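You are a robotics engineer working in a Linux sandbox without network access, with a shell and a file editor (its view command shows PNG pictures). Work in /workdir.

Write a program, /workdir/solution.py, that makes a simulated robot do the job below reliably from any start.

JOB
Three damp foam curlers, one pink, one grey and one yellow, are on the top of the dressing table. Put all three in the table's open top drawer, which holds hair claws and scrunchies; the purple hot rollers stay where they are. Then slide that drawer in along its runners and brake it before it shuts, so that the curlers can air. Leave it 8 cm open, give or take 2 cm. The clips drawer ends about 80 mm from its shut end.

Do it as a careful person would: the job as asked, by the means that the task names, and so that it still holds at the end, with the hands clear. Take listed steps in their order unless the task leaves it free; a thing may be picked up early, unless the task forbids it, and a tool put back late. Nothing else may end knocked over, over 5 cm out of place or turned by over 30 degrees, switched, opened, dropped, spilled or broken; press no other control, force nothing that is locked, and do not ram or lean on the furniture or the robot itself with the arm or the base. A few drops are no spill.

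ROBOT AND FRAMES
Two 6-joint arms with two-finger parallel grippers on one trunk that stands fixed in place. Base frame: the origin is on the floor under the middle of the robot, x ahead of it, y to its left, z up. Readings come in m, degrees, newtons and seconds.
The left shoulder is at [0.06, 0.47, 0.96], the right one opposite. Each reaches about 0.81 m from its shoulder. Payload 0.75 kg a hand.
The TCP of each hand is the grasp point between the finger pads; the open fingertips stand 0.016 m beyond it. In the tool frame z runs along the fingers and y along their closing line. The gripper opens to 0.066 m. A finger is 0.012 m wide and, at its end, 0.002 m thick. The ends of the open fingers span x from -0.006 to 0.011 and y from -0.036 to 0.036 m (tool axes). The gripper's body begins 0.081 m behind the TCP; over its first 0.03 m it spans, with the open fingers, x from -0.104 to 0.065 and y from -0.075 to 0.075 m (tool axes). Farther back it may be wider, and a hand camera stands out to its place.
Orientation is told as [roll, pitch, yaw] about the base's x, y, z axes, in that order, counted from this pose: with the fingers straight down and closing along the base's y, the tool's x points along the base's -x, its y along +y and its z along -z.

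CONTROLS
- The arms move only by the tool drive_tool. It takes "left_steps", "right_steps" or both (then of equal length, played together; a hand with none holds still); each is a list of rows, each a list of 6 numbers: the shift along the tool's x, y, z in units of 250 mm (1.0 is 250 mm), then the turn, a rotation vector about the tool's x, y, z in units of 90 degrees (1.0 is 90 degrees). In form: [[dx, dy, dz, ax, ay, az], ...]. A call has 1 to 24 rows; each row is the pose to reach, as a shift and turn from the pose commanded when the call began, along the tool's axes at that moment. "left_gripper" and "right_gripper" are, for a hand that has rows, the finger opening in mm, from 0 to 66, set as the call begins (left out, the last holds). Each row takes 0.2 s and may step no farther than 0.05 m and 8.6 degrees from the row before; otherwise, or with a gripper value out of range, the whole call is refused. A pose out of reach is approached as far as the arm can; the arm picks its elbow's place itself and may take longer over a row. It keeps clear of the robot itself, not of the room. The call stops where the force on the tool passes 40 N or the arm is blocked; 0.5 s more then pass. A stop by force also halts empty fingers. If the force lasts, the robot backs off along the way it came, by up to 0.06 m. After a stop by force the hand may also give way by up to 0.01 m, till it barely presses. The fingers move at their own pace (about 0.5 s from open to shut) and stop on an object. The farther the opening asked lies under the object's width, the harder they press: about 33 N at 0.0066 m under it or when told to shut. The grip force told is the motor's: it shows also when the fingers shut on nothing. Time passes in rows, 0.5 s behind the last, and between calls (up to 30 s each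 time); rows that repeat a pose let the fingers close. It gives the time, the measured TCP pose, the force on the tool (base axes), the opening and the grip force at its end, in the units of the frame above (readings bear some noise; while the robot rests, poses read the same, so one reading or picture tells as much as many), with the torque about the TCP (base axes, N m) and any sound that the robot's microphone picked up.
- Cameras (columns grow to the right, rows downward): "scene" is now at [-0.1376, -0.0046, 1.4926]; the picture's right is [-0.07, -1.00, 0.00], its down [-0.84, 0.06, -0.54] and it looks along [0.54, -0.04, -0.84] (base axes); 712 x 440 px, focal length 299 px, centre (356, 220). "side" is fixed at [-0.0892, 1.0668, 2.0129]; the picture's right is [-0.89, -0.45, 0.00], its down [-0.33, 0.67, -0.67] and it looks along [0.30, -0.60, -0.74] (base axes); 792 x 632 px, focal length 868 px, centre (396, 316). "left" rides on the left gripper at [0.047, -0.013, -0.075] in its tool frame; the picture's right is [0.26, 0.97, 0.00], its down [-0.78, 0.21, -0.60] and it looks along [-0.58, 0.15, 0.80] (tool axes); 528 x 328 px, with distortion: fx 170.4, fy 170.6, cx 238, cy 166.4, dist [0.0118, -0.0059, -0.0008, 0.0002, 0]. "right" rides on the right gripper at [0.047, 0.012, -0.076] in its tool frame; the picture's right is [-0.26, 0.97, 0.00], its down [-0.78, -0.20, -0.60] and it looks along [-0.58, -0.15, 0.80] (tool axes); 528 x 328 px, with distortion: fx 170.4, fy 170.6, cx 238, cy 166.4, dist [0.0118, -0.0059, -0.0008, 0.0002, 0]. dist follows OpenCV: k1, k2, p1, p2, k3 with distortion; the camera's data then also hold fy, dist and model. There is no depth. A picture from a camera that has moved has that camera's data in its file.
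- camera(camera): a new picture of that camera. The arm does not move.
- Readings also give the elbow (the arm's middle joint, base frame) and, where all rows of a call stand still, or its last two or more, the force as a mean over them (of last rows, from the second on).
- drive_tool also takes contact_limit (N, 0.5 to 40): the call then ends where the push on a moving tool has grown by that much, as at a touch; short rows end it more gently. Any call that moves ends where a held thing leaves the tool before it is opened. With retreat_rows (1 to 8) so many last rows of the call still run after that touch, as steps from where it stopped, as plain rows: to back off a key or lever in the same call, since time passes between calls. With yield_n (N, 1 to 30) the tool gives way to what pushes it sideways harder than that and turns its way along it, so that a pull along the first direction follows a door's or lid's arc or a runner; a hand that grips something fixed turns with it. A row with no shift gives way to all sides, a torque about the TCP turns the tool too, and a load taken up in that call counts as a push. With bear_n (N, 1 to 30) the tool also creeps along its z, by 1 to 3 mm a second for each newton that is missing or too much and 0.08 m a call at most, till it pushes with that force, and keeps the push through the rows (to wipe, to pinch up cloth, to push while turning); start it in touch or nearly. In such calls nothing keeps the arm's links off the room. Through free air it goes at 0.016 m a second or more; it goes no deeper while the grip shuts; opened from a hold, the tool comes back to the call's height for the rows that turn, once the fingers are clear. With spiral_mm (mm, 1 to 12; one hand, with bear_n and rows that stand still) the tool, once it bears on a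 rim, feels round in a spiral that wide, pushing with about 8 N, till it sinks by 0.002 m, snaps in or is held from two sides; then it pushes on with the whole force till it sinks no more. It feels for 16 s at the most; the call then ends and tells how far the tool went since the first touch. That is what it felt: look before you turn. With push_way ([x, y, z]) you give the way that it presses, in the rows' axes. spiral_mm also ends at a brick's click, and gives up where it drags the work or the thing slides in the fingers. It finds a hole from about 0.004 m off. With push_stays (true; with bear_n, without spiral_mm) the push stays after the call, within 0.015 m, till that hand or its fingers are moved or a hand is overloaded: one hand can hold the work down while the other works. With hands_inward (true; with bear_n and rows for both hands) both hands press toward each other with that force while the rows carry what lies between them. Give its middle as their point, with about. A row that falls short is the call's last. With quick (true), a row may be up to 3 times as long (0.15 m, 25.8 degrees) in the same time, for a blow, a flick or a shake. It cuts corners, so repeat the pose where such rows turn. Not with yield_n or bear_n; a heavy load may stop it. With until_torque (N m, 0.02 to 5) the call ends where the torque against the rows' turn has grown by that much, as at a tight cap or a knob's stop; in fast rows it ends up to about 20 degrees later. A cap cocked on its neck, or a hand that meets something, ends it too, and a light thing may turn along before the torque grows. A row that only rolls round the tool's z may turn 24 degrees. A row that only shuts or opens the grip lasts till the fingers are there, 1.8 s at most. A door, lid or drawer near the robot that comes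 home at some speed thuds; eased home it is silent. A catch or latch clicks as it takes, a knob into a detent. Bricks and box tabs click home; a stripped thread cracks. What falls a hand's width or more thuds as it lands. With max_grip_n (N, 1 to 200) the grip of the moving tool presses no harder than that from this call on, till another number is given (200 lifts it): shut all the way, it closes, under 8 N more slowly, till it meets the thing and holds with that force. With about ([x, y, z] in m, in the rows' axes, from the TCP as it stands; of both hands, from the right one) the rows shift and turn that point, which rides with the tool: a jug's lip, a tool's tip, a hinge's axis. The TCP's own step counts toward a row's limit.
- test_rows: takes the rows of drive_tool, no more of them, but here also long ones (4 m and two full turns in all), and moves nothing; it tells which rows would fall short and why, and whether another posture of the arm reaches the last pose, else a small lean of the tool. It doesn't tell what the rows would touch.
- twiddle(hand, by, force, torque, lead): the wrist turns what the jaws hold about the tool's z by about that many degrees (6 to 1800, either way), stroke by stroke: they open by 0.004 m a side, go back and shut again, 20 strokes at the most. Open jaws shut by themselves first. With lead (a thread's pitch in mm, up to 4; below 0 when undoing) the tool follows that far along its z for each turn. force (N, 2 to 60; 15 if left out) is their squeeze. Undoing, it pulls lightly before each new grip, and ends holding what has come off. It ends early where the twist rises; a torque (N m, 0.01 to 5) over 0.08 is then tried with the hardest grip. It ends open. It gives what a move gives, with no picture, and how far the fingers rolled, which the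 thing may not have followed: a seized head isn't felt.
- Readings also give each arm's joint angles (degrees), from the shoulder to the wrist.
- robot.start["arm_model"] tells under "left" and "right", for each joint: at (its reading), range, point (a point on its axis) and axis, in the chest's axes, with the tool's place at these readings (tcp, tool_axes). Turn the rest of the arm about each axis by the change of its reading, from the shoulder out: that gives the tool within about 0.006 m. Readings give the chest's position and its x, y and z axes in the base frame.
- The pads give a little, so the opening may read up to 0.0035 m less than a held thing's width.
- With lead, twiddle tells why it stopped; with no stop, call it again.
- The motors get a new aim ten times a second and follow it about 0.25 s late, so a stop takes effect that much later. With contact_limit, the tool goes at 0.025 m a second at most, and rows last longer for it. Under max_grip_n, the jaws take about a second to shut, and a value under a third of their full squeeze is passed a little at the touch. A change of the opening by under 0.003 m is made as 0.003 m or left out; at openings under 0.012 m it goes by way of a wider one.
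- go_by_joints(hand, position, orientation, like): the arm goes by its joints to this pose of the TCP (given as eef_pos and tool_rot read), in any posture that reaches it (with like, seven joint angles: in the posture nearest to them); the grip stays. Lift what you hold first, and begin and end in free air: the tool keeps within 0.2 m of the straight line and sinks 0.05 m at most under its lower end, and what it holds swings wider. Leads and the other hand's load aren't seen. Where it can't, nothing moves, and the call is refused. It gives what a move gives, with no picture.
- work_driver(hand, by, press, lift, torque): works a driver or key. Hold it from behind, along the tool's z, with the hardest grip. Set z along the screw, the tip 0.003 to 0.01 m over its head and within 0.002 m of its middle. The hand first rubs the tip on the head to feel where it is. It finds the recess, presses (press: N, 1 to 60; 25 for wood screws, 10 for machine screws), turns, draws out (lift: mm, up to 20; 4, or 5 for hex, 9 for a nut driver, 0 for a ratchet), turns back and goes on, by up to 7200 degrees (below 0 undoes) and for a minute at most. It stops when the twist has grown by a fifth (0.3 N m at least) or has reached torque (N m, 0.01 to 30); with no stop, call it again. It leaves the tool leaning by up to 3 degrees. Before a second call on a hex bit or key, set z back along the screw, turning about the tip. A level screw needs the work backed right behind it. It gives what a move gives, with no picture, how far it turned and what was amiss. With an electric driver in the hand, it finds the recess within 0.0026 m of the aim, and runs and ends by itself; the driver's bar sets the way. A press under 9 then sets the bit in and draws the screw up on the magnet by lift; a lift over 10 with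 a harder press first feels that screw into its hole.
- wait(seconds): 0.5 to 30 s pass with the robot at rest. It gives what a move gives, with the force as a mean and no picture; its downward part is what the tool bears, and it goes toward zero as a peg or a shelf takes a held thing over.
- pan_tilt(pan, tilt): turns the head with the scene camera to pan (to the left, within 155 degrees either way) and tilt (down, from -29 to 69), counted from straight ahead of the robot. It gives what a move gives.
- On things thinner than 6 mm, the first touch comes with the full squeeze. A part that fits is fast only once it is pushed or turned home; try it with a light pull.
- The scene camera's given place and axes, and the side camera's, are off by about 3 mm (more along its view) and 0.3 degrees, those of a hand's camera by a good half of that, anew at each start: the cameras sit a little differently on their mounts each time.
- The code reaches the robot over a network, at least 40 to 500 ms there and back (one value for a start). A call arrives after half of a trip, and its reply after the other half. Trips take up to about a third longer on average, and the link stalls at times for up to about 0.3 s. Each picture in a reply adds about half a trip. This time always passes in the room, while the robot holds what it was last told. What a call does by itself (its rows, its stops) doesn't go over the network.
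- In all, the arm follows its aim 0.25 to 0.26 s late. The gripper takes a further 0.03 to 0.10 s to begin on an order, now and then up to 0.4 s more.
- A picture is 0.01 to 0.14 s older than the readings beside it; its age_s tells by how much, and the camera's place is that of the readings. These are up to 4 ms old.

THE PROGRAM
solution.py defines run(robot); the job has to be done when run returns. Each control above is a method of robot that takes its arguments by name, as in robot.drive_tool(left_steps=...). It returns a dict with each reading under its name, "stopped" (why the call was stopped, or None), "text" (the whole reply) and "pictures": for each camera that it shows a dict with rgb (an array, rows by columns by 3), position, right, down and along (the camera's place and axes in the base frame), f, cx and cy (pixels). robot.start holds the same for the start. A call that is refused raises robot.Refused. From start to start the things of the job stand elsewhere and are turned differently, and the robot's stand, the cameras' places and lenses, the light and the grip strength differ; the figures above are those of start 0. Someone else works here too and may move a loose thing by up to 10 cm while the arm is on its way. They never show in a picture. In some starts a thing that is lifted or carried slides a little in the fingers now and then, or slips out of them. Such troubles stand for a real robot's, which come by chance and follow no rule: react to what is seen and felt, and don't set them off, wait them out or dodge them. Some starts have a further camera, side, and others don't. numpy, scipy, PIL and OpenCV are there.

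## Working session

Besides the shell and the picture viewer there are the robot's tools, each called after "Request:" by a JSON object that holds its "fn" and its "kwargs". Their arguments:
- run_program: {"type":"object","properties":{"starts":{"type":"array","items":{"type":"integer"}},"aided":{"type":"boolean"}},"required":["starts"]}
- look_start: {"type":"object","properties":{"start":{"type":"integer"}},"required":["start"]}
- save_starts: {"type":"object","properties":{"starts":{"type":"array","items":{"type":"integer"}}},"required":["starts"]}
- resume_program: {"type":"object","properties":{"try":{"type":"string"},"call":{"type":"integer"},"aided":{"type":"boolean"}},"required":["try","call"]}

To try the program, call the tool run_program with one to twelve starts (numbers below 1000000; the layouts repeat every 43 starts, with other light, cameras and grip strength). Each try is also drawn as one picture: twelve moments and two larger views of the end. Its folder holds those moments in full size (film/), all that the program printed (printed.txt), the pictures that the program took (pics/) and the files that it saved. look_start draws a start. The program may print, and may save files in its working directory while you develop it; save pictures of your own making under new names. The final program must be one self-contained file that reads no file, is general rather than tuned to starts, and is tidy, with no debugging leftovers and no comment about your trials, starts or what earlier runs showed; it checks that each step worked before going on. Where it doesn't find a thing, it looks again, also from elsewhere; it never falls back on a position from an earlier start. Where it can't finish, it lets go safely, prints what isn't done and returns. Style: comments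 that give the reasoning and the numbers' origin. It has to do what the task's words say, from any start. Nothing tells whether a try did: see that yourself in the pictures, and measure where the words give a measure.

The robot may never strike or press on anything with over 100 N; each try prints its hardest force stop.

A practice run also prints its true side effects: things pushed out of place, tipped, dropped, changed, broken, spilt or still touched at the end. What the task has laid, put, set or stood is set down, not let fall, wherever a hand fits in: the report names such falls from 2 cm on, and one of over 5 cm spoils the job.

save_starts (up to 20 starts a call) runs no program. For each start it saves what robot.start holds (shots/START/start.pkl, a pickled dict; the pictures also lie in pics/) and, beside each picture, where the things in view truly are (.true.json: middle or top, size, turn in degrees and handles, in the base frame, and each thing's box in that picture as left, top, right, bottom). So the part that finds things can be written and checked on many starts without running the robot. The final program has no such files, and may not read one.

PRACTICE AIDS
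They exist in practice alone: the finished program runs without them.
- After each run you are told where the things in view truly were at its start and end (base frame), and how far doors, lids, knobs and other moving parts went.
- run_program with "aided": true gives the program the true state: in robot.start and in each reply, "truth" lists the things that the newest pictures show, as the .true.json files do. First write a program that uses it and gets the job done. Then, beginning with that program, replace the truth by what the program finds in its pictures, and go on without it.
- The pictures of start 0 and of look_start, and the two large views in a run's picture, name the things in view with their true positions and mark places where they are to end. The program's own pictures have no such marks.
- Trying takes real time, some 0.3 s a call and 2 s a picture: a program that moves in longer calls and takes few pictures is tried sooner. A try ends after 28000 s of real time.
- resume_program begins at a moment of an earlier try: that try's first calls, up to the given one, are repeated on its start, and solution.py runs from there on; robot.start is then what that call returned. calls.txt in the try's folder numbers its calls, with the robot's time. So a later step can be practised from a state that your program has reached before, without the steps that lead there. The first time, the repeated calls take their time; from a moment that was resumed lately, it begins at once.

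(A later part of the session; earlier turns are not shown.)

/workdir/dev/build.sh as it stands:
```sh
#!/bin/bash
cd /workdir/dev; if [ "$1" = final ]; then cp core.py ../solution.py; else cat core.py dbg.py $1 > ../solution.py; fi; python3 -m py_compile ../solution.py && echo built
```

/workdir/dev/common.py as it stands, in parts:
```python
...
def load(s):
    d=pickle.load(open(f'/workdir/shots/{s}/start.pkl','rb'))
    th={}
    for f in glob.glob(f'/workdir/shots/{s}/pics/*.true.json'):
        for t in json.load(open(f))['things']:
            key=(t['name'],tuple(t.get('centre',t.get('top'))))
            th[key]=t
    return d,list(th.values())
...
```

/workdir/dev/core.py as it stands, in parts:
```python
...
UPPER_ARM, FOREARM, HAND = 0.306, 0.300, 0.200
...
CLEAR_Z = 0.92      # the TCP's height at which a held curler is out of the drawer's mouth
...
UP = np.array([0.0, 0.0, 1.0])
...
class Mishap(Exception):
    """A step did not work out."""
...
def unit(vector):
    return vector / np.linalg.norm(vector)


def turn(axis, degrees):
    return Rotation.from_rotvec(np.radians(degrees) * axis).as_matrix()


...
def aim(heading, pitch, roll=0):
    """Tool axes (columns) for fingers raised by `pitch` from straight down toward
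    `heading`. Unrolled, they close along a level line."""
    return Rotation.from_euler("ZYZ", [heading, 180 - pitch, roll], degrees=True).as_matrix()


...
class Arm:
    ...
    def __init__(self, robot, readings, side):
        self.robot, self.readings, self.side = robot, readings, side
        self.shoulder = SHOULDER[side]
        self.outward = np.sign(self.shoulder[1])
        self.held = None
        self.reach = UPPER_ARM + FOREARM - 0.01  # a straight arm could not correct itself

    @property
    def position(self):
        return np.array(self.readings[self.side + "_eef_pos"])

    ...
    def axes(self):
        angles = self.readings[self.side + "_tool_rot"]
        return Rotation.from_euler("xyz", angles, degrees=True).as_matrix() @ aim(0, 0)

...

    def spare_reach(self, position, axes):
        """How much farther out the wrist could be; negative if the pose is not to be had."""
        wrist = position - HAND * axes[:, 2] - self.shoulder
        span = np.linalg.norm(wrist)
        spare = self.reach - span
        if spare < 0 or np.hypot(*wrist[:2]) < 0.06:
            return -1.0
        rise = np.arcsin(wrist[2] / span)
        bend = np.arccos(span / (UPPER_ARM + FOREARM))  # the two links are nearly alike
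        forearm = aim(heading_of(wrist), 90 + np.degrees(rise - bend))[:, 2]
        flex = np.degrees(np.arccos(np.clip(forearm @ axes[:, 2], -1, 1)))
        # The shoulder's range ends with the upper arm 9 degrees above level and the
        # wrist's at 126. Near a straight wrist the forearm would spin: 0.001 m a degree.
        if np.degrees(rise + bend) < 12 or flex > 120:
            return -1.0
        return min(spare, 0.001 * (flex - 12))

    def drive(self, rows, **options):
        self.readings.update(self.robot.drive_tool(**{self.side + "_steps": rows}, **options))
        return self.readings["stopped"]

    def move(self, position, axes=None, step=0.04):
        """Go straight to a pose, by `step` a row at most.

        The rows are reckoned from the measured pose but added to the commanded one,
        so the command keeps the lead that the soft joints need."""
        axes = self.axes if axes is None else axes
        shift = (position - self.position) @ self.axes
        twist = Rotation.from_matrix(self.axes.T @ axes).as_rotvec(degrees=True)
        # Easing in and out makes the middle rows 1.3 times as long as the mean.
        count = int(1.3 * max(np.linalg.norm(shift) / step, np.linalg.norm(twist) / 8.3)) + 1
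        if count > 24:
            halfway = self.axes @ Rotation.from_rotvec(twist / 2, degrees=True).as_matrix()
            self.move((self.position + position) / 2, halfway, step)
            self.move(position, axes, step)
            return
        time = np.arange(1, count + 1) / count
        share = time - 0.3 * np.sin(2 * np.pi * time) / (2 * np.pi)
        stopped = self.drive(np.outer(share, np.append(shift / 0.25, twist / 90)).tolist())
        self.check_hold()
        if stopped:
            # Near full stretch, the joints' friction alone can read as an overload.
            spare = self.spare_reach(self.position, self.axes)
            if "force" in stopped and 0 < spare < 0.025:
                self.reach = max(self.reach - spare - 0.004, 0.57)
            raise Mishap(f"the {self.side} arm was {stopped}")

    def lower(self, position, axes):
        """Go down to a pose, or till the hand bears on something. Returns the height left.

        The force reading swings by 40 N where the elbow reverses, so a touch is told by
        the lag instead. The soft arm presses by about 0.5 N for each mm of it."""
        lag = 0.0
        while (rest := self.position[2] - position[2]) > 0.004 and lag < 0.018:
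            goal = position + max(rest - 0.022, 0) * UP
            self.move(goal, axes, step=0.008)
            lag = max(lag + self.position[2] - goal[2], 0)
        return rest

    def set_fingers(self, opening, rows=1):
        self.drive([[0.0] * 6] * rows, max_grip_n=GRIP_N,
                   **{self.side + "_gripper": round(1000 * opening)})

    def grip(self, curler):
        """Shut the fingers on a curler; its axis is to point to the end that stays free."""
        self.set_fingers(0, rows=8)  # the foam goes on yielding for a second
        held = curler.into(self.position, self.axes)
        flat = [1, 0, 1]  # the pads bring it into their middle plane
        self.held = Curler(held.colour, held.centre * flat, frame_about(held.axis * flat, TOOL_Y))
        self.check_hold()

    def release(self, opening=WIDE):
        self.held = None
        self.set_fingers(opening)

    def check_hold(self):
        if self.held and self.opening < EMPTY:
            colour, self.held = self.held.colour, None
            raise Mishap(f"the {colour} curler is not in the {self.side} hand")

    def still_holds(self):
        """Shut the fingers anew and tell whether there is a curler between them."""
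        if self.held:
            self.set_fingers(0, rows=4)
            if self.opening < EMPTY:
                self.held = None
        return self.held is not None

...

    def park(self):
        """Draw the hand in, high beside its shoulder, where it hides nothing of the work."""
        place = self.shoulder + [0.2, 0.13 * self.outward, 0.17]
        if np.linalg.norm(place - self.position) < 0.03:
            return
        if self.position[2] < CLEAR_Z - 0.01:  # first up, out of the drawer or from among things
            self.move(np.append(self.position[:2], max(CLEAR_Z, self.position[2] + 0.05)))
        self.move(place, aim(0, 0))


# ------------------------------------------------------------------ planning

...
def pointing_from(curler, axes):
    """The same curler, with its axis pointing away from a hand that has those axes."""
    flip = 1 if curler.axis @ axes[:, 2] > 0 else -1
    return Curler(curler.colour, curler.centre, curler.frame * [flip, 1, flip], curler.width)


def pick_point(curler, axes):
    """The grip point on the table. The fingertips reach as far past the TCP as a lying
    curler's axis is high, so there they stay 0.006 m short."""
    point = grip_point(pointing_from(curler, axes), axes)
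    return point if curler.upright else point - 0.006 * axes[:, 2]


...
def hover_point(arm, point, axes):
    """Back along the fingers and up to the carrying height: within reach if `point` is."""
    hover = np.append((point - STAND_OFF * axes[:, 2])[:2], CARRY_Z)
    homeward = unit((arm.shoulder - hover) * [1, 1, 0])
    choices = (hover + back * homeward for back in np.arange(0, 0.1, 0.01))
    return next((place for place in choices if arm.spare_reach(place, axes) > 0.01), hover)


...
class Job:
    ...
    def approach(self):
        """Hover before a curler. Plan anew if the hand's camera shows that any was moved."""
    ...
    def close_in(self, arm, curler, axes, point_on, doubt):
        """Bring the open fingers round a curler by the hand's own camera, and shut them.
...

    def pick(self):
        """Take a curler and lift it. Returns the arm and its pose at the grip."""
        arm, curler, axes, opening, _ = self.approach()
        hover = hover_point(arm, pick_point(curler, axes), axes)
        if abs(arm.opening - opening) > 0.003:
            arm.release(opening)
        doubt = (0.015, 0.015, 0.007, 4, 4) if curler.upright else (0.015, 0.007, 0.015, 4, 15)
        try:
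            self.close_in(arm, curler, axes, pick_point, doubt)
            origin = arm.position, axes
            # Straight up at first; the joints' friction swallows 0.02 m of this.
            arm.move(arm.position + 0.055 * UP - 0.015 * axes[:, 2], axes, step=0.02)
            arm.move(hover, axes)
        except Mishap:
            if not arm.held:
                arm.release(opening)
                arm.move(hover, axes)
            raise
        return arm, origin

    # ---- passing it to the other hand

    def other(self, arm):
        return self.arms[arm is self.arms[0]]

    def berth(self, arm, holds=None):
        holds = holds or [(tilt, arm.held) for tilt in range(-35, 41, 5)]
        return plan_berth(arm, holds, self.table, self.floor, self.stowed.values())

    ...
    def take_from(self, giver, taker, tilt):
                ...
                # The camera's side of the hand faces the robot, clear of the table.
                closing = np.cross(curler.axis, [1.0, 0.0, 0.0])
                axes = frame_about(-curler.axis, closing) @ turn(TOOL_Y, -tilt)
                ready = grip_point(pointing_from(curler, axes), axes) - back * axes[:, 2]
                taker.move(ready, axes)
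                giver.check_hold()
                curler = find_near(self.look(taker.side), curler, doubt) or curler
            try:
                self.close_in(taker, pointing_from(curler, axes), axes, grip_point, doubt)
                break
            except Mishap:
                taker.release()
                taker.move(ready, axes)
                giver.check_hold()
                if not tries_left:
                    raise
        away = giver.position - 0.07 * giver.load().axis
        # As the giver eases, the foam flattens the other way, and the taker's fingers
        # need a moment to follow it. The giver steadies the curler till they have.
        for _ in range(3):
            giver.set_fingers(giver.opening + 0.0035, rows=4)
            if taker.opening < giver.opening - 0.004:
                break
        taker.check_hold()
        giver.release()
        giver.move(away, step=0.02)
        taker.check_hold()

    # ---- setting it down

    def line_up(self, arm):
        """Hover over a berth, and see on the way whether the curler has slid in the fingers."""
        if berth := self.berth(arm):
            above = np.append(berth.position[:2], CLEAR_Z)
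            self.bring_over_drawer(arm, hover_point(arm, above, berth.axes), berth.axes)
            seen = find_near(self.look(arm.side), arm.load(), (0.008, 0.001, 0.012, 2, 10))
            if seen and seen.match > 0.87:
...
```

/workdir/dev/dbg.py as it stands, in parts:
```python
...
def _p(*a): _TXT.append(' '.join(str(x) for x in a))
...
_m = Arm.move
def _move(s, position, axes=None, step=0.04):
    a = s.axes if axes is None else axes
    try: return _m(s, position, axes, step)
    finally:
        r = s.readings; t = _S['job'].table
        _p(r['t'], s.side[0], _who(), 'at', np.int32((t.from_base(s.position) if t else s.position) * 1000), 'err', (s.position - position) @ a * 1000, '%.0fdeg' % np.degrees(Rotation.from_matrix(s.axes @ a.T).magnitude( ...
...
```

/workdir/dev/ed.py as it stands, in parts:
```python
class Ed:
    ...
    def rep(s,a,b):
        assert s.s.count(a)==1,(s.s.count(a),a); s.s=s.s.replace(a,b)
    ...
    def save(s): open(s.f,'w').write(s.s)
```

```bash
cd /workdir/runs && grep -B2 "passed its limit" 00*/trace.txt 01[012]*/trace.txt | cut -c1-200; grep -h "l lower<stow" 009*/trace.txt 012*/trace.txt | awk -F'q \\[' '{split($2,a," "); if (a[3]<58) print}' | cut -c1-150
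```

```text
009_start14/trace.txt-  [pic 40 scene] [0.1588]
009_start14/trace.txt-     find_opening 0.1593 
009_start14/trace.txt:259.6 r slide_drawer<do at [-152    4  803] err [28.   4.3 -2.5] 1deg F [ 7  9 -1] op 0.0004 q [ 54  45  72 -18  51  60] row 4 (right hand): the force on the tool passed its limi
--
009_start14/trace.txt-  [pic 42 scene] [0.1504]
009_start14/trace.txt-     find_opening 0.1508 
009_start14/trace.txt:280.3 r slide_drawer<do at [-151    3  803] err [35.2  3.9 -4.9] 2deg F [ 7 11  0] op 0.0004 q [ 54  46  70 -18  53  59] row 3 (right hand): the force on the tool passed its limi
--
009_start14/trace.txt-  [pic 44 scene] [0.1493]
009_start14/trace.txt-     find_opening 0.1498 
009_start14/trace.txt:301.0 r slide_drawer<do at [-150    3  806] err [34.6  3.3 -7.4] 2deg F [4 6 0] op 0.0004 q [ 54  45  70 -18  53  58] row 3 (right hand): the force on the tool passed its limit a
--
009_start14/trace.txt-  [pic 46 scene] [0.149]
009_start14/trace.txt-     find_opening 0.1498 
009_start14/trace.txt:321.6 r slide_drawer<do at [-150    2  804] err [35.3  2.8 -6.3] 2deg F [0 1 0] op 0.0004 q [ 54  45  70 -18  53  59] row 2 (right hand): the force on the tool passed its limit a
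--
012_start11/trace.txt-250.2 l fingers (0,) 0.0182 0.0485 7.8 
012_start11/trace.txt-252.2 l pick<fetch_one at [211 355 933] err [25.9  1.3 19.2] 2deg F [ 24 -11  -5] op 0.0172 q [ 23  57  36 -24  38  31] 
012_start11/trace.txt:253.6 l pick<fetch_one at [204 355 947] err [23.8 -2.  92.1] 2deg F [-32  16  -2] op 0.0172 q [ 24  53  40 -26  37  32] row 2 (left hand): the force on the tool passed its limit 
35.7 l lower<stow at [-67 -91 827] err [-0.2 -0.1  1. ] 0deg F [ 4 -5  4] op 0.0205 q [ 49  52  56  18  42 -59] 
37.2 l lower<stow at [-68 -92 804] err [-0.4 -1.2  0.9] 0deg F [0 0 4] op 0.0205 q [ 49  54  56  19  40 -60] 
38.6 l lower<stow at [-68 -91 782] err [-0.5 -1.2  0.5] 0deg F [ 1 -2  4] op 0.0205 q [ 49  57  56  20  38 -62] 
40.1 l lower<stow at [-67 -90 760] err [ 0.2  0.  -0.2] 0deg F [ 1 -3  4] op 0.0205 q [ 49  59  56  22  35 -63] 
41.6 l lower<stow at [-70 -88 733] err [ 4.3 -3.5  2.1] 1deg F [-16  16   8] op 0.0205 q [ 49  62  56  23  34 -64] 
43.1 l lower<stow at [-68 -90 712] err [ 0.5 -0.8 -0.9] 0deg F [-15  18   8] op 0.0205 q [ 49  65  54  24  32 -66] 
43.9 l lower<stow at [-66 -92 711] err [-3.   2.5 -2.5] 0deg F [-16  19  11] op 0.0205 q [ 49  66  53  24  32 -66] 
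44.9 l lower<stow at [-63 -93 711] err [-3.2  5.  -1.3] 1deg F [-13  14  10] op 0.0205 q [ 49  66  52  24  32 -66] 
42.8 l lower<stow at [-68  21 716] err [-3.4  2.2 -2. ] 0deg F [-12  10   8] op 0.0187 q [ 42  65  56  33  28 -73] 
43.8 l lower<stow at [-67  20 715] err [-4.5  3.6 -2.5] 1deg F [-10   8  10] op 0.0187 q [ 42  65  56  34  27 -74] 
45.0 l lower<stow at [-67  21 712] err [-3.1  2.7 -0.7] 1deg F [-14  13  12] op 0.0187 q [ 42  65  56  33  27 -73] 
36.7 l lower<stow at [-67 -60 820] err [ 4.4 -0.8  4.4] 1deg F [-18  18   1] op 0.0205 q [ 43  52  55 -11  45  -4] 
38.3 l lower<stow at [-65 -64 803] err [-3.5  2.6 -2.6] 1deg F [ 4 -5  4] op 0.0205 q [ 43  54  56 -12  42  -4] 
39.9 l lower<stow at [-66 -60 778] err [2.8 0.6 1.4] 1deg F [-7  8  4] op 0.0205 q [ 43  57  56 -12  41  -3] 
41.5 l lower<stow at [-67 -60 754] err [ 2.9 -0.2  0.9] 1deg F [-16  17   5] op 0.0205 q [ 43  59  55 -12  39  -2] 
43.1 l lower<stow at [-66 -64 735] err [-2.9  1.3 -1. ] 1deg F [-8  9  6] op 0.0205 q [ 43  62  54 -14  36  -1] 
44.7 l lower<stow at [-68 -60 710] err [ 2.6 -1.6  1.7] 0deg F [-17  16   7] op 0.0205 q [ 43  65  53 -14  35  -1] 
46.0 l lower<stow at [-68 -63 706] err [-1.5 -0.  -1.4] 0deg F [-17  16   8] op 0.0205 q [ 43  66  52 -14  35  -1] 
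37.7 l lower<stow at [-69  33 827] err [-2.3 -1.4 -0.6] 0deg F [ 3 -5  5] op 0.0203 q [ 56  52  57   8  38 -39] 
42.0 l lower<stow at [-67  35 754] err [1.  0.3 1.7] 0deg F [-12  17   6] op 0.0203 q [ 56  60  56   9  32 -40] 
43.5 l lower<stow at [-66  35 732] err [0.7 1.5 0.2] 0deg F [-14  19   6] op 0.0203 q [ 56  62  56   9  29 -41] 
44.7 l lower<stow at [-67  35 719] err [-2.2  2.  -3.9] 0deg F [-9 15  9] op 0.0203 q [ 56  64  55  10  27 -42] 
45.6 l lower<stow at [-67  32 718] err [-3.8  1.6 -1.6] 1deg F [-13  19  10] op 0.0203 q [ 56  64  55  11  27 -42] 
```

```bash
cd /workdir/dev && cat ed.py && python3 - <<'E'
from ed import Ed
e=Ed()
e.rep('''        self.held = None
        self.reach = UPPER_ARM + FOREARM - 0.01  # a straight arm could not correct itself
''','''        self.held = None
''')
e.rep('''    def spare_reach(self, position, axes):
        """How much farther out the wrist could be; negative if the pose is not to be had."""
        wrist = position - HAND * axes[:, 2] - self.shoulder
        span = np.linalg.norm(wrist)
        spare = self.reach - span
''','''    def wrist(self, position, axes):
        """The wrist's place, counted from the shoulder, for a pose of the tool."""
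        return position - HAND * axes[:, 2] - self.shoulder

    def spare_reach(self, position, axes):
        """How much farther out the wrist could be; negative if the pose is not to be had."""
        wrist = self.wrist(position, axes)
        span = np.linalg.norm(wrist)
        spare = UPPER_ARM + FOREARM - 0.01 - span  # a straight arm could not correct itself
''')
e.rep('def move(self, position, axes=None, step=0.04):','def move(self, position, axes=None, step=0.04, retries=3):')
e.span('''        if stopped:
            # Near full''','''    def lower(''','''        if stopped:
            # As a nearly straight arm draws in, its friction alone can read as 40 N. It is
            # past that once the wrist is within 0.57 m, and sooner at a brisk pace.
            span = np.linalg.norm(self.wrist(self.position, self.axes))
            drawing_in = span > max(0.57, np.linalg.norm(self.wrist(position, axes)) - 0.005)
            if not (retries and drawing_in and "force" in stopped):
                raise Mishap(f"the {self.side} arm was {stopped}")
            self.move(position, axes, retries=retries - 1)

''')
e.save()
E
grep -n "def lower" -B14 -A3 core.py
```

```text
class Ed:
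    def __init__(s,f='core.py'): s.f=f; s.s=open(f).read()
    def rep(s,a,b):
        assert s.s.count(a)==1,(s.s.count(a),a); s.s=s.s.replace(a,b)
    def span(s,a,b,new):
        assert s.s.count(a)==1,(s.s.count(a),a); i=s.s.index(a); j=s.s.index(b,i); s.s=s.s[:i]+new+s.s[j:]
    def save(s): open(s.f,'w').write(s.s)
516-            return
517-        time = np.arange(1, count + 1) / count
518-        share = time - 0.3 * np.sin(2 * np.pi * time) / (2 * np.pi)
519-        stopped = self.drive(np.outer(share, np.append(shift / 0.25, twist / 90)).tolist())
520-        self.check_hold()
521-        if stopped:
522-            # As a nearly straight arm draws in, its friction alone can read as 40 N. It is
523-            # past that once the wrist is within 0.57 m, and sooner at a brisk pace.
524-            span = np.linalg.norm(self.wrist(self.position, self.axes))
525-            drawing_in = span > max(0.57, np.linalg.norm(self.wrist(position, axes)) - 0.005)
526-            if not (retries and drawing_in and "force" in stopped):
527-                raise Mishap(f"the {self.side} arm was {stopped}")
528-            self.move(position, axes, retries=retries - 1)
529-
530:    def lower(self, position, axes):
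531-        """Go down to a pose, or till the hand bears on something. Returns the height left.
532-
533-        The force reading swings by 40 N where the elbow reverses, so a touch is told by
```

```bash
cd /workdir/dev && cat > mv.py <<'E'
from common import *
import sys
np.set_printoptions(precision=3,suppress=True)
for d in sorted(glob.glob('/workdir/runs/*/log.pkl')):
    if int(d.split('/')[-2][:3])<int(sys.argv[1]): continue
    L=pickle.load(open(d,'rb')); seen=[]
    for i,e in enumerate(L):
        cur=[np.array(t['centre']) for t in e.get('truth',[]) if t['name']=='foam curler']
        for c in cur:
            if abs(c[2]-.891)<.0008 and all(np.linalg.norm(c-s)>.02 for s in seen):
                if len(seen)>=3:
                    old=[s for s in seen if all(np.linalg.norm(k-s)>.01 for k in cur)]
                    print(d.split('/')[-2],i,'new',c[:2],'r %.3f'%np.linalg.norm(c[:2]-[.06,.47]),'gone',[(s[:2],round(float(np.linalg.norm(s[:2]-[.06,.47])),3),round(float(np.linalg.norm(s-c)),3)) for s in old])
                seen.append(c)
E
python3 mv.py 1
```

```text
005_start0 3 new [0.593 0.097] r 0.651 gone [(array([0.529, 0.144]), 0.571, 0.079)]
009_start0 3 new [0.608 0.084] r 0.670 gone [(array([0.529, 0.144]), 0.571, 0.099)]
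009_start39 10 new [0.415 0.571] r 0.369 gone [(array([0.279, 0.526]), 0.226, 0.143), (array([0.347, 0.544]), 0.296, 0.073)]
012_start10 3 new [0.38  0.599] r 0.345 gone [(array([0.334, 0.624]), 0.314, 0.052)]
012_start7 14 new [0.58  0.277] r 0.555 gone [(array([0.658, 0.235]), 0.643, 0.089), (array([0.55 , 0.246]), 0.539, 0.043)]
```

```bash
cd /workdir/dev && python3 - <<'E'
from ed import Ed
e=Ed()
e.span('''    def park(self):''','''# ------------------------------------------------------------------ planning''','''    def rise(self):
        """Go straight up out of the drawer, or from among the things on the top."""
        if self.position[2] < CLEAR_Z - 0.01:
            self.move(np.append(self.position[:2], max(CLEAR_Z, self.position[2] + 0.06)))

    def park(self):
        """Draw the hand in, high beside its shoulder, where it hides nothing of the work."""
        place = self.shoulder + [0.2, 0.13 * self.outward, 0.17]
        if np.linalg.norm(place - self.position) > 0.03:
            self.rise()
            self.move(place, aim(0, 0))


''')
e.span('''    def pick(self):''','''    # ---- passing it to the other hand''','''    def pick(self):
        """Take a curler and lift it. Returns the arm and its pose at the grip."""
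        arm, curler, axes, opening, _ = self.approach()
        hover = hover_point(arm, pick_point(curler, axes), axes)
        if abs(arm.opening - opening) > 0.003:
            arm.release(opening)
        doubt = (0.015, 0.015, 0.007, 4, 4) if curler.upright else (0.015, 0.007, 0.015, 4, 15)
        try:
            self.close_in(arm, curler, axes, pick_point, doubt)
            origin = arm.position, axes
            # Straight up at first; the joints' friction swallows 0.03 m of this.
            arm.move(arm.position + 0.06 * UP - 0.015 * axes[:, 2], axes, step=0.02)
            arm.move(hover, axes)
        except Mishap:
            if not arm.held:
                arm.release(opening)
                arm.move(hover, axes)
            raise
        return arm, origin

''')
e.span('''            try:
                self.close_in(taker, pointing_from''','''    # ---- setting it down''','''            try:
                self.close_in(taker, pointing_from(curler, axes), axes, grip_point, doubt)
                self.ease_off(giver, taker)
                break
            except Mishap:
                holds = giver.still_holds()
                taker.release()
                taker.move(ready, axes)
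                if not (holds and tries_left):
                    raise
        away = giver.position - 0.07 * giver.load().axis
        giver.release()
        giver.move(away, step=0.02)
        taker.check_hold()

    @staticmethod
    def ease_off(giver, taker):
        """As the giver eases, the foam flattens the other way, and the taker's fingers
        need a moment to follow it. The giver steadies the curler till they have."""
        for _ in range(3):
            giver.set_fingers(giver.opening + 0.0035, rows=4)
            taker.check_hold()
            if taker.opening < giver.opening - 0.004:
                return

''')
e.save()
E
cat > x4.py <<'E'

# experiment: let the first curler (and the 3rd pick) fall out while carried over the top
_pick = Job.pick; _N = [0]
def _pk(s):
    arm, o = _pick(s); _N[0] += 1
    if _N[0] in (1, 3):
        rng = np.random.default_rng(int(abs(arm.position[0]) * 1e4))
        ax = turn(unit(rng.normal(size=3) * [1, 1, 0]), 25) @ arm.axes
        if arm.spare_reach(arm.position, ax) < 0: ax = arm.axes @ turn(UP, 35)
        arm.move(arm.position - .03 * UP, ax)
        arm.drive([[0.] * 6] * 3, **{arm.side + '_gripper': 45}); arm.set_fingers(0, rows=8); _p('=== DROPPED')
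    return arm, o
Job.pick = _pk
E
./build.sh x4.py
```

```text
built
```

Request:
{"fn": "run_program", "kwargs": {"starts": [11,4,23,12,33,9], "aided": true}}

```text
start 11: the program ran to its end; ended at 430 s after 205 calls; force stops 0; side effects: curler on the floor; picture: runs/014_start11/film.png
truly, at the start (base frame, m): foam curler middle [0.661, 0.172, 0.891], turned 100.0 degrees; clips drawer top [0.617, -0.145, 0.665], turned -87.0 degrees; foam curler middle [0.626, 0.241, 0.891], turned -85.0 degrees; foam curler middle [0.747, 0.21, 0.891], turned -5.0 degrees; clips drawer middle [0.548, -0.149, 0.699], slid to 0.21 (shut 0.0, open 0.385); hot roller middle [0.604, 0.675, 0.891], turned -87.0 degrees; powder compact lid middle [0.587, 0.805, 0.875], turned to -0.0 degrees (shut 0.0, open 125.0); powder compact middle [0.587, 0.805, 0.866], turned -73.0 degrees; hot roller middle [0.608, 0.606, 0.891], turned -87.0 degrees; hot roller middle [0.612, 0.536, 0.891], turned -87.0 degrees; makeup brush middle [0.602, -0.037, 0.866], turned -87.0 degrees; nail polish cap middle [0.641, -0.214, 0.902], turned -87.0 degrees; scrunchie middle [0.428, -0.081, 0.675], turned -89.0 degrees; hair claw middle [0.414, 0.007, 0.688], turned -91.0 degrees; nail polish bottle middle [0.641, -0.214, 0.879], turned -87.0 degrees; scrunchie middle [0.431, -0.183, 0.675], turned -84.0 degrees
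truly, at the end (base frame, m): 
truly, parts that move: clips drawer slides from 0 (shut) to 385 (open) mm: 210 at the start, 84.3 to 210 on the way, 84.3 at the end; powder compact lid turns from 0 (shut) to 125 (open) degrees: -0 at the start, -0 to -0 on the way, -0 at the end; hair claw jaw turns from 0 (shut) to 42 (open) degrees: -0 at the start, -0 to -0 on the way, -0 at the end; battery cover turns from 0 (shut) to 100 (open) degrees: -0 at the start, -0 to -0 on the way, -0 at the end; mirror light key slides from 0 (shut) to 2 (open) mm: -0 at the start, -0 to -0 on the way, -0 at the end; makeup mirror head turns from 0 (shut) to 40 (open) degrees: 0 at the start, 0 to 0 on the way, 0 at the end; hot roller switch turns from -8 (shut) to 8 (open) degrees: -8 at the start, -8 to -8 on the way, -8 at the end; hair dryer switch slides from 0 (shut) to 16 (open) mm: -0 at the start, -0 to -0 on the way, -0 at the end
Looking again: the yellow curler is not before the left hand.
Looking again: the pink curler is not in the left hand.
Looking again: the pink curler is not in the left hand.
Not done: the pink curler is not seen in the drawer.

start 4: the program crashed; ended at 353 s after 226 calls; force stops 2, the hardest at 40 N; side effects: curler is still touched; curler does not stay where it was left; picture: runs/014_start4/film.png
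truly, at the start (base frame, m): foam curler middle [0.691, 0.125, 0.891], turned 147.0 degrees; clips drawer top [0.567, -0.221, 0.665], turned -84.0 degrees; foam curler middle [0.552, 0.212, 0.891], turned 176.0 degrees; foam curler middle [0.586, 0.135, 0.891], turned 106.0 degrees; clips drawer middle [0.498, -0.229, 0.699], slid to 0.21 (shut 0.0, open 0.385); powder compact lid middle [0.483, 0.725, 0.875], turned to -0.0 degrees (shut 0.0, open 125.0); powder compact middle [0.483, 0.725, 0.866], turned -70.0 degrees; hot roller middle [0.507, 0.597, 0.891], turned -84.0 degrees; hot roller middle [0.515, 0.527, 0.891], turned -84.0 degrees; nail polish cap middle [0.595, -0.289, 0.902], turned -84.0 degrees; steamer key middle [0.616, 0.778, 0.922], slid to -0.0 (shut 0.0, open 0.002); makeup brush middle [0.546, -0.114, 0.866], turned -84.0 degrees; hot roller middle [0.522, 0.458, 0.891], turned -84.0 degrees; nail polish bottle middle [0.595, -0.289, 0.879], turned -84.0 degrees; hot roller switch middle [0.633, 0.5, 0.897], turned to -8.0 degrees (shut -8.0, open 8.0); facial steamer middle [0.692, 0.809, 0.973], turned -84.0 degrees
truly, at the end (base frame, m): 
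truly, parts that move: clips drawer slides from 0 (shut) to 385 (open) mm: 210 at the start, 210 to 210 on the way, 210 at the end; powder compact lid turns from 0 (shut) to 125 (open) degrees: -0 at the start, -0 to -0 on the way, -0 at the end; steamer key slides from 0 (shut) to 2 (open) mm: -0 at the start, -0 to -0 on the way, -0 at the end; hot roller switch turns from -8 (shut) to 8 (open) degrees: -8 at the start, -8 to -8 on the way, -8 at the end; hair claw jaw turns from 0 (shut) to 42 (open) degrees: -0 at the start, -0 to -0 on the way, -0 at the end; battery cover turns from 0 (shut) to 100 (open) degrees: -0 at the start, -0 to -0 on the way, -0 at the end; mirror light key slides from 0 (shut) to 2 (open) mm: -0 at the start, -0 to -0 on the way, -0 at the end; makeup mirror head turns from 0 (shut) to 40 (open) degrees: 0 at the start, 0 to 0 on the way, 0 at the end
Looking again: the yellow curler is not in the left hand.
Looking again: the grey curler is not before the left hand.
Looking again: the pink curler is not in the left hand.
Looking again: the left hand does not get round the pink curler.
Traceback (most recent call last):
  File "solution.py", line 943, in hand_over
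    giver.move(place, axes)
    ~~~~~~~~~~^^^^^^^^^^^^^
  File "solution.py", line 1201, in _move
    try: return _m(s, position, axes, step)
                ~~^^^^^^^^^^^^^^^^^^^^^^^^^
  File "solution.py", line 528, in move
    self.move(position, axes, retries=retries - 1)
    ~~~~~~~~~^^^^^^^^^^^^^^^^^^^^^^^^^^^^^^^^^^^^^
TypeError: _move() got an unexpected keyword argument 'retries'

During handling of the above exception, another exception occurred:

Traceback (most recent call last):
  File "solution.py", line 1242, in run
    try: _run(_R(robot))
         ~~~~^^^^^^^^^^^
  File "solution.py", line 1169, in run
    job.do()
    ~~~~~~^^
  File "solution.py", line 1130, in do
    self.stow_curlers()
    ~~~~~~~~~~~~~~~~~^^
  File "solution.py", line 1063, in stow_curlers
    self.fetch_one()
    ~~~~~~~~~~~~~~^^
  File "solution.py", line 1044, in fetch_one
    self.deliver(picker)
    ~~~~~~~~~~~~^^^^^^^^
  File "solution.py", line 1038, in deliver
    arm = self.hand_over(arm, passed.tilt)
  File "solution.py", line 949, in hand_over
    giver.move(place + [0, 0.17 * side, 0.05], axes)
    ~~~~~~~~~~^^^^^^^^^^^^^^^^^^^^^^^^^^^^^^^^^^^^^^
  File "solution.py", line 1201, in _move
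    try: return _m(s, position, axes, step)
                ~~^^^^^^^^^^^^^^^^^^^^^^^^^
  File "solution.py", line 528, in move
    self.move(position, axes, retries=retries - 1)
    ~~~~~~~~~^^^^^^^^^^^^^^^^^^^^^^^^^^^^^^^^^^^^^
TypeError: _move() got an unexpected keyword argument 'retries'

start 23: the program ran to its end; ended at 334 s after 224 calls; force stops 0; side effects: curler on the floor; picture: runs/014_start23/film.png
truly, at the start (base frame, m): foam curler middle [0.57, 0.179, 0.891], turned -83.0 degrees; clips drawer top [0.565, -0.107, 0.665], turned -97.0 degrees; foam curler middle [0.684, 0.306, 0.891], turned 88.0 degrees; foam curler middle [0.729, 0.365, 0.891], turned 76.0 degrees; clips drawer middle [0.497, -0.098, 0.699], slid to 0.21 (shut 0.0, open 0.385); nail polish cap middle [0.577, -0.179, 0.902], turned -97.0 degrees; nail polish bottle middle [0.577, -0.179, 0.879], turned -97.0 degrees; makeup brush middle [0.569, 0.002, 0.866], turned -97.0 degrees; scrunchie middle [0.376, -0.112, 0.675], turned -93.0 degrees; hair claw jaw middle [0.382, -0.224, 0.68], turned to -0.0 degrees (shut 0.0, open 42.0); scrunchie middle [0.39, -0.011, 0.675], turned -99.0 degrees; hair claw middle [0.4, -0.229, 0.688], turned -105.0 degrees; hair claw jaw middle [0.374, 0.081, 0.68], turned to -0.0 degrees (shut 0.0, open 42.0); hair claw middle [0.392, 0.078, 0.688], turned -101.0 degrees; hair claw jaw middle [0.432, 0.073, 0.68], turned to -0.0 degrees (shut 0.0, open 42.0)
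truly, at the end (base frame, m): foam curler middle [0.685, 0.537, 0.015], turned -87.0 degrees; clips drawer top [0.565, -0.107, 0.665], turned -97.0 degrees; foam curler middle [0.448, -0.065, 0.696], turned -12.0 degrees; foam curler middle [0.684, 0.284, 0.875], turned 10.0 degrees; clips drawer middle [0.497, -0.098, 0.699], slid to 0.21 (shut 0.0, open 0.385); hairbrush middle [0.506, -0.573, 0.88], turned -94.0 degrees; wax warmer dial middle [0.605, -0.633, 0.904], turned to 0.0 degrees (shut 0.0, open 180.0)
truly, parts that move: clips drawer slides from 0 (shut) to 385 (open) mm: 210 at the start, 210 to 210 on the way, 210 at the end; hair claw jaw turns from 0 (shut) to 42 (open) degrees: -0 at the start, -0 to -0 on the way, -0 at the end; hair claw jaw turns from 0 (shut) to 42 (open) degrees: -0 at the start, -0 to -0 on the way, -0 at the end; hair claw jaw turns from 0 (shut) to 42 (open) degrees: -0 at the start, -0 to -0 on the way, -0 at the end; wax warmer dial turns from 0 (shut) to 180 (open) degrees: 0 at the start, 0 to 0 on the way, 0 at the end; hair dryer switch slides from 0 (shut) to 16 (open) mm: -0 at the start, -0 to -0 on the way, -0 at the end; mirror light key slides from 0 (shut) to 2 (open) mm: -0 at the start, -0 to -0 on the way, -0 at the end; hair claw jaw turns from 0 (shut) to 42 (open) degrees: -0 at the start, -0 to -0 on the way, -0 at the end
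Looking again: the pink curler is not in the left hand.
Looking again: the grey curler is not in the left hand.
Looking again: the left hand does not get round the grey curler.
Looking again: the left hand does not get round the grey curler.
Looking again: the left hand does not get round the grey curler.
Looking again: the left hand does not get round the grey curler.
Looking again: the left hand does not get round the grey curler.
Looking again: the left hand does not get round the grey curler.
Giving up: not all curlers could be taken from the top.
Not done: the pink curler is not seen in the drawer; the grey curler is not seen in the drawer; the drawer does not stand 8 cm open.

start 12: the program ran to its end; ended at 241 s after 160 calls; force stops 0; side effects: curler on the floor; picture: runs/014_start12/film.png
truly, at the start (base frame, m): foam curler middle [0.445, 0.582, 0.891], turned -168.0 degrees; clips drawer top [0.554, 0.236, 0.665], turned -52.0 degrees; foam curler middle [0.344, 0.445, 0.891], turned -61.0 degrees; foam curler middle [0.387, 0.622, 0.891], turned 120.0 degrees; clips drawer middle [0.5, 0.193, 0.699], slid to 0.21 (shut 0.0, open 0.385); makeup brush middle [0.479, 0.315, 0.866], turned -52.0 degrees; hair dryer middle [0.632, 0.462, 0.885], turned 118.0 degrees; hair dryer switch middle [0.663, 0.418, 0.911], slid to -0.0 (shut 0.0, open 0.016); lipstick cap middle [0.283, 0.723, 0.911], turned -52.0 degrees; rechargeable battery middle [0.212, 0.667, 0.867], turned -52.0 degrees; nail polish cap middle [0.614, 0.194, 0.902], turned -52.0 degrees; lipstick middle [0.283, 0.723, 0.875], turned -52.0 degrees; mirror light key middle [0.508, 0.713, 0.878], slid to -0.0 (shut 0.0, open 0.002); battery cover middle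 [0.462, 0.751, 0.894], turned to -0.0 degrees (shut 0.0, open 100.0); nail polish bottle middle [0.614, 0.194, 0.879], turned -52.0 degrees; makeup mirror head middle [0.52, 0.797, 1.06], turned to 0.0 degrees (shut 0.0, open 40.0)
truly, at the end (base frame, m): foam curler middle [0.582, 0.207, 0.68], turned 39.0 degrees; foam curler middle [0.271, 0.611, 0.015], turned 115.0 degrees; foam curler middle [0.539, 0.266, 0.696], turned 83.0 degrees; clips drawer middle [0.604, 0.276, 0.699], slid to 0.0767 (shut 0.0, open 0.385); lipstick cap middle [0.283, 0.723, 0.911], turned -52.0 degrees; rechargeable battery middle [0.212, 0.667, 0.867], turned -52.0 degrees; lipstick middle [0.283, 0.723, 0.875], turned -52.0 degrees; hot roller middle [0.155, 0.787, 0.891], turned -52.0 degrees; makeup mirror head middle [0.52, 0.797, 1.06], turned to 0.0 degrees (shut 0.0, open 40.0); battery cover middle [0.462, 0.751, 0.894], turned to -0.0 degrees (shut 0.0, open 100.0); hot roller switch middle [0.226, 0.882, 0.897], turned to -8.0 degrees (shut -8.0, open 8.0); hot roller middle [0.111, 0.842, 0.891], turned -52.0 degrees; mirror light key middle [0.508, 0.713, 0.878], slid to -0.0 (shut 0.0, open 0.002); lighted makeup mirror middle [0.495, 0.777, 0.945], turned -52.0 degrees; hot roller lid middle [0.267, 0.966, 0.955], turned to -0.0 degrees (shut 0.0, open 105.0); hot roller middle [0.068, 0.897, 0.891], turned -52.0 degrees
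truly, parts that move: clips drawer slides from 0 (shut) to 385 (open) mm: 210 at the start, 76.7 to 210 on the way, 76.7 at the end; hair dryer switch slides from 0 (shut) to 16 (open) mm: -0 at the start, -0 to -0 on the way, -0 at the end; mirror light key slides from 0 (shut) to 2 (open) mm: -0 at the start, -0 to -0 on the way, -0 at the end; battery cover turns from 0 (shut) to 100 (open) degrees: -0 at the start, -0 to -0 on the way, -0 at the end; makeup mirror head turns from 0 (shut) to 40 (open) degrees: 0 at the start, 0 to 0 on the way, 0 at the end; hot roller switch turns from -8 (shut) to 8 (open) degrees: -8 at the start, -8 to -8 on the way, -8 at the end; hot roller lid turns from 0 (shut) to 105 (open) degrees: -0 at the start, -0 to -0 on the way, -0 at the end; hair claw jaw turns from 0 (shut) to 42 (open) degrees: -0 at the start, -0 to -0 on the way, -0 at the end
Looking again: the yellow curler is not in the left hand.
Looking again: the pink curler is not in the left hand.
Not done: the yellow curler is not seen in the drawer.

start 33: the program ran to its end; ended at 277 s after 178 calls; force stops 0; side effects: none; picture: runs/014_start33/film.png
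truly, at the start (base frame, m): foam curler middle [0.389, 0.568, 0.891], turned 120.0 degrees; clips drawer top [0.55, 0.286, 0.665], turned -51.0 degrees; foam curler middle [0.31, 0.722, 0.891], turned 46.0 degrees; foam curler middle [0.489, 0.621, 0.891], turned 139.0 degrees; clips drawer middle [0.497, 0.243, 0.699], slid to 0.21 (shut 0.0, open 0.385); makeup brush middle [0.475, 0.365, 0.866], turned -51.0 degrees; hair dryer middle [0.627, 0.514, 0.885], turned 118.0 degrees; rechargeable battery middle [0.205, 0.714, 0.867], turned -51.0 degrees; lipstick cap middle [0.275, 0.771, 0.911], turned -51.0 degrees; nail polish cap middle [0.611, 0.245, 0.902], turned -51.0 degrees; hair dryer switch middle [0.658, 0.47, 0.911], slid to -0.0 (shut 0.0, open 0.016)
truly, at the end (base frame, m): foam curler middle [0.56, 0.314, 0.68], turned 47.0 degrees; foam curler middle [0.589, 0.266, 0.696], turned -65.0 degrees; foam curler middle [0.632, 0.202, 0.68], turned -142.0 degrees; clips drawer middle [0.602, 0.328, 0.699], slid to 0.0754 (shut 0.0, open 0.385); lipstick cap middle [0.275, 0.771, 0.911], turned -51.0 degrees; rechargeable battery middle [0.205, 0.714, 0.867], turned -51.0 degrees; lipstick middle [0.275, 0.771, 0.875], turned -51.0 degrees; hot roller middle [0.146, 0.834, 0.891], turned -51.0 degrees; makeup mirror head middle [0.512, 0.847, 1.06], turned to 0.0 degrees (shut 0.0, open 40.0); battery cover middle [0.454, 0.801, 0.894], turned to -0.0 degrees (shut 0.0, open 100.0); mirror light key middle [0.5, 0.763, 0.878], slid to -0.0 (shut 0.0, open 0.002); hot roller middle [0.102, 0.889, 0.891], turned -51.0 degrees; hot roller switch middle [0.216, 0.93, 0.897], turned to -8.0 degrees (shut -8.0, open 8.0); lighted makeup mirror middle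 [0.487, 0.827, 0.945], turned -51.0 degrees; makeup brush middle [0.475, 0.365, 0.866], turned -51.0 degrees; hair dryer middle [0.63, 0.506, 0.885], turned 121.0 degrees
truly, parts that move: clips drawer slides from 0 (shut) to 385 (open) mm: 210 at the start, 75.4 to 210 on the way, 75.4 at the end; hair dryer switch slides from 0 (shut) to 16 (open) mm: -0 at the start, -0 to -0 on the way, -0 at the end; makeup mirror head turns from 0 (shut) to 40 (open) degrees: 0 at the start, 0 to 0 on the way, 0 at the end; battery cover turns from 0 (shut) to 100 (open) degrees: -0 at the start, -0 to -0 on the way, -0 at the end; mirror light key slides from 0 (shut) to 2 (open) mm: -0 at the start, -0 to -0 on the way, -0 at the end; hot roller switch turns from -8 (shut) to 8 (open) degrees: -8 at the start, -8 to -8 on the way, -8 at the end; hair claw jaw turns from 0 (shut) to 42 (open) degrees: -0 at the start, -0 to -0 on the way, -0 at the end; hair claw jaw turns from 0 (shut) to 42 (open) degrees: -0 at the start, -0 to -0 on the way, -0 at the end
Looking again: the pink curler is not in the left hand.
Looking again: the grey curler is not in the left hand.
Done: the curlers are in the drawer, 75 mm open.

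start 9: the program ran to its end; ended at 272 s after 217 calls; force stops 0; side effects: none; picture: runs/014_start9/film.png
truly, at the start (base frame, m): foam curler middle [0.548, 0.307, 0.891], turned -19.0 degrees; clips drawer top [0.58, -0.022, 0.665], turned -83.0 degrees; foam curler middle [0.535, 0.36, 0.891], turned -94.0 degrees; foam curler middle [0.693, 0.303, 0.891], turned -164.0 degrees; clips drawer middle [0.512, -0.03, 0.699], slid to 0.21 (shut 0.0, open 0.385); hot roller middle [0.514, 0.796, 0.891], turned -83.0 degrees; hot roller middle [0.522, 0.727, 0.891], turned -83.0 degrees; powder compact lid middle [0.489, 0.924, 0.875], turned to -0.0 degrees (shut 0.0, open 125.0); hot roller middle [0.53, 0.657, 0.891], turned -83.0 degrees; powder compact middle [0.489, 0.924, 0.866], turned -69.0 degrees; nail polish cap middle [0.609, -0.089, 0.902], turned -83.0 degrees; makeup brush middle [0.558, 0.085, 0.866], turned -83.0 degrees; nail polish bottle middle [0.609, -0.089, 0.879], turned -83.0 degrees; rechargeable battery middle [0.516, 0.524, 0.867], turned -83.0 degrees; scrunchie middle [0.397, -0.071, 0.675], turned -80.0 degrees; hot roller switch middle [0.641, 0.7, 0.897], turned to -8.0 degrees (shut -8.0, open 8.0)
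truly, at the end (base frame, m): foam curler middle [0.459, -0.057, 0.696], turned -94.0 degrees; clips drawer top [0.58, -0.022, 0.665], turned -83.0 degrees; foam curler middle [0.454, -0.006, 0.696], turned -114.0 degrees; foam curler middle [0.656, 0.358, 0.875], turned 166.0 degrees; clips drawer middle [0.512, -0.03, 0.699], slid to 0.21 (shut 0.0, open 0.385); hot roller middle [0.53, 0.657, 0.891], turned -83.0 degrees; hot roller middle [0.522, 0.727, 0.891], turned -83.0 degrees; rechargeable battery middle [0.516, 0.524, 0.867], turned -83.0 degrees; hot roller middle [0.514, 0.796, 0.891], turned -83.0 degrees; lipstick cap middle [0.605, 0.535, 0.911], turned -83.0 degrees; lipstick middle [0.605, 0.535, 0.875], turned -83.0 degrees
truly, parts that move: clips drawer slides from 0 (shut) to 385 (open) mm: 210 at the start, 210 to 210 on the way, 210 at the end; powder compact lid turns from 0 (shut) to 125 (open) degrees: -0 at the start, -0 to -0 on the way, -0 at the end; hot roller switch turns from -8 (shut) to 8 (open) degrees: -8 at the start, -8 to -8 on the way, -8 at the end; mirror light key slides from 0 (shut) to 2 (open) mm: -0 at the start, -0 to -0 on the way, -0 at the end; battery cover turns from 0 (shut) to 100 (open) degrees: -0 at the start, -0 to -0 on the way, -0 at the end; makeup mirror head turns from 0 (shut) to 40 (open) degrees: 0 at the start, 0 to 0 on the way, 0 at the end; hair dryer switch slides from 0 (shut) to 16 (open) mm: -0 at the start, -0 to -0 on the way, -0 at the end; hair claw jaw turns from 0 (shut) to 42 (open) degrees: -0 at the start, -0 to -0 on the way, -0 at the end
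Looking again: the grey curler is not in the left hand.
Looking again: the pink curler is not in the left hand.
Looking again: the left hand does not get round the grey curler.
Looking again: the left hand does not get round the grey curler.
Looking again: the left hand does not get round the grey curler.
Looking again: the left hand does not get round the grey curler.
Looking again: the left hand does not get round the grey curler.
Giving up: not all curlers could be taken from the top.
Not done: the grey curler is not seen in the drawer; the drawer does not stand 8 cm open.
```

```bash
cd /workdir/dev && sed -i 's/def _move(s, position, axes=None, step=0.04):/def _move(s, position, axes=None, step=0.04, **k):/; s/try: return _m(s, position, axes, step)/try: return _m(s, position, axes, step, **k)/' dbg.py; cd ../runs; awk '/DROPPED/{n++} n==2' 014_start9/trace.txt | grep -n "" | awk -F: '{print}' | cut -c1-190 | grep -v "lower<\|plan_berth" | sed -n 1,100p | tail -62
```

```text
52:166.2 l park<survey at [-183  664 1121] err [5.2 5.6 9. ] 4deg F [ -7  -6 -11] op 0.0485 q [-38 -21 100   4 101 -37] 
53:  [pic 23 scene] 
54:     find_table (array([516.4, -32.2]), 6.8, 0.2089) 
55:     find_resting grey [179.6 366.8 876.5] tilt 90 m 0.95 vs true [-4.9 -4.7  1.5] tilt 90 
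56:     plan_grasp left grey pitch 37 swing 56 open 0.066 score 21.5 
57:     plan_grasp None 
58:170.8 l approach<pick at [ 131  323 1016] err [-1.2  2.5  5. ] 1deg F [-22  13  -7] op 0.0485 q [ 28  37  49 -34  83  93] 
59:172.0 l approach<pick at [133 319 960] err [-4.5 -3.5 -3.3] 1deg F [ 4 -2  6] op 0.0485 q [ 28  38  59 -36  74 101] 
60:  [pic 24 left] 
61:     find_resting grey [188.3 366.  880.3] tilt 90 m 0.98 tool [ -9.5  -0.9 107.3] [-57.5  25. ] vs true [ 3.9 -4.4  5.3] tilt 90 
62:173.6 l fingers (0.066,) 0.066 0.066 0.0 
63:174.7 l close_in<pick at [154 332 922] err [4.3 2.9 1.3] 1deg F [-23   9   0] op 0.066 q [ 26  42  58 -37  70 100] 
64:  [pic 25 left] 
65:     find_near grey [188.1 366.8 878.5] tilt 90 m 0.98 tool [-13.    1.1  63.6] [-57.5  25.3] vs true [ 3.5 -3.7  3.5] tilt 90 
66:175.8 l close_in<pick at [171 345 901] err [-0.6 -0.2 -0.5] 0deg F [-23   8   0] op 0.066 q [ 23  45  57 -37  67 100] 
67:  [pic 26 left] 
68:     find_near grey [188.8 368.5 876.3] tilt 88 m 0.98 tool [-9.3  4.6 36.5] [-60.1  27.6] vs true [ 4.1 -1.9  1.3] tilt 90 
69:177.1 l close_in<pick at [181 350 886] err [-0.1 -3.4 -5.5] 1deg F [-29   9   7] op 0.066 q [ 22  47  56 -37  65  99] 
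70:  [pic 27 left] 
71:     find_near grey [188.8 368.  876.4] tilt 89 m 0.98 tool [-9.4  6.8 18. ] [-59.6  27.6] vs true [ 4.1 -2.4  1.4] tilt 90 
72:177.9 l close_in<pick at [183 350 886] err [-0.9 -4.1 -4.3] 1deg F [ 5 -6 12] op 0.066 q [ 22  47  56 -37  65 100] 
73:  [pic 28 left] 
74:     find_near grey [188.6 368.  876.4] tilt 89 m 0.98 tool [-8.7  8.  17.1] [-59.4  27.2] vs true [ 3.9 -2.4  1.4] tilt 90 
75:179.4 l close_in<pick at [166 349 885] err [ 7.   8.5 28.4] 2deg F [25 -9 -2] op 0.0658 q [ 24  46  58 -37  67 100] 
76:  [pic 29 left] 
77:     find_near grey [188.4 368.  876.7] tilt 89 m 0.98 tool [-16.6  -5.5  24. ] [-58.3  25.6] vs true [ 3.7 -2.5  1.7] tilt 90 
78:180.3 l close_in<pick at [167 346 886] err [8.3 6.1 2.3] 2deg F [ 0  0 -7] op 0.066 q [ 24  46  58 -37  67 100] 
79:  [pic 30 left] 
80:     find_near grey [188.5 368.1 877. ] tilt 89 m 0.98 tool [-18.4  -3.3  25.4] [-59.   25.8] vs true [ 3.9 -2.3  2. ] tilt 90 
81:181.4 l close_in<pick at [182 352 893] err [-5.7 -3.9 -8.9] 1deg F [-6  2 -3] op 0.066 q [ 22  46  56 -37  64 100] 
82:  [pic 31 left] 
83:     find_near grey [188.7 368.5 876.3] tilt 88 m 0.98 tool [-4.1  8.  22.4] [-60.7  27.3] vs true [ 3.9 -1.9  1.3] tilt 90 
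84:182.3 l close_in<pick at [183 352 893] err [-6.4 -5.  -9.6] 2deg F [-16   5   1] op 0.066 q [ 22  46  56 -37  64 100] 
85:  [pic 32 left] 
86:     find_near grey [188.8 368.1 876.1] tilt 88 m 0.98 tool [-3.1  8.7 22.2] [-60.4  27.2] vs true [ 4.1 -2.3  1.1] tilt 90 
87:183.2 l fingers (0.066,) 0.066 0.066 0.0 
88:184.8 l pick<_pk at [140 320 995] err [12.2  4.5 20.4] 2deg F [-1  0 -8] op 0.066 q [ 28  41  47 -35  83  93] 
89:188.5 l park<survey at [-181  661 1131] err [ 2.2  3.5 -1.8] 3deg F [ 0 -1 -9] op 0.066 q [-36 -21  97   2 103 -35] 
90:  [pic 33 scene] 
91:     find_table (array([516.4, -32.4]), 6.8, 0.209) 
92:     find_resting grey [179.6 367.1 876.5] tilt 90 m 0.95 vs true [-4.7 -4.5  1.5] tilt 90 
93:     plan_grasp left grey pitch 37 swing 56 open 0.066 score 21.5 
94:     plan_grasp None 
95:193.3 l approach<pick at [ 127  321 1022] err [-1.5  1.7 -3. ] 1deg F [-23  14  -7] op 0.066 q [ 29  36  51 -36  82  94] 
96:194.5 l approach<pick at [130 317 959] err [-1.5 -2.8 -5.1] 1deg F [ 3 -2  7] op 0.066 q [ 28  37  60 -36  73 101] 
97:  [pic 34 left] 
98:     find_resting grey [187.5 365.7 880.9] tilt 89 m 0.97 tool [-12.4  -1.1 107.9] [-56.9  24.7] vs true [ 3.2 -5.   5.9] tilt 90 
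99:195.9 l close_in<pick at [153 335 922] err [2.7 3.9 3.3] 1deg F [-21  10   0] op 0.066 q [ 25  42  59 -36  69  99] 
100:  [pic 35 left] 
101:     find_near grey [188.4 367.3 878.5] tilt 90 m 0.97 tool [-12.3  -0.1  63.1] [-57.4  26.5] vs true [ 4.  -3.4  3.5] tilt 90 
102:197.0 l close_in<pick at [171 346 900] err [-0.3  0.2  0.2] 0deg F [-21   8   0] op 0.066 q [ 23  45  57 -37  66  99] 
103:  [pic 36 left] 
104:     find_near grey [188.1 367.9 877.4] tilt 89 m 0.98 tool [-8.8  4.2 34. ] [-59.1  27.6] vs true [ 3.6 -2.8  2.4] tilt 90 
105:198.1 l close_in<pick at [180 350 886] err [ 0.5 -2.5 -4.5] 0deg F [-25   7   5] op 0.066 q [ 23  47  56 -37  65  99] 
106:  [pic 37 left] 
107:     find_near grey [188.6 368.2 876.6] tilt 88 m 0.98 tool [-10.1   6.2  18.4] [-59.9  28. ] vs true [ 4.  -2.4  1.6] tilt 90 
108:198.9 l close_in<pick at [182 351 886] err [-0.8 -3.2 -4.7] 0deg F [-15   3   7] op 0.066 q [ 22  47  56 -37  64 100] 
109:  [pic 38 left] 
110:     find_near grey [188.5 368.4 876.2] tilt 88 m 0.98 tool [-8.8  7.1 17.9] [-59.5  27.4] vs true [ 4.  -2.2  1.2] tilt 90 
111:200.2 l close_in<pick at [166 348 885] err [ 7.9  7.3 27.4] 2deg F [26 -9 -3] op 0.066 q [ 24  46  58 -37  66 100] 
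112:  [pic 39 left] 
113:     find_near grey [188. 368. 877.] tilt 89 m 0.98 tool [-17.6  -4.3  24.4] [-58.6  26.4] vs true [ 3.5 -2.7  2. ] tilt 90 
```

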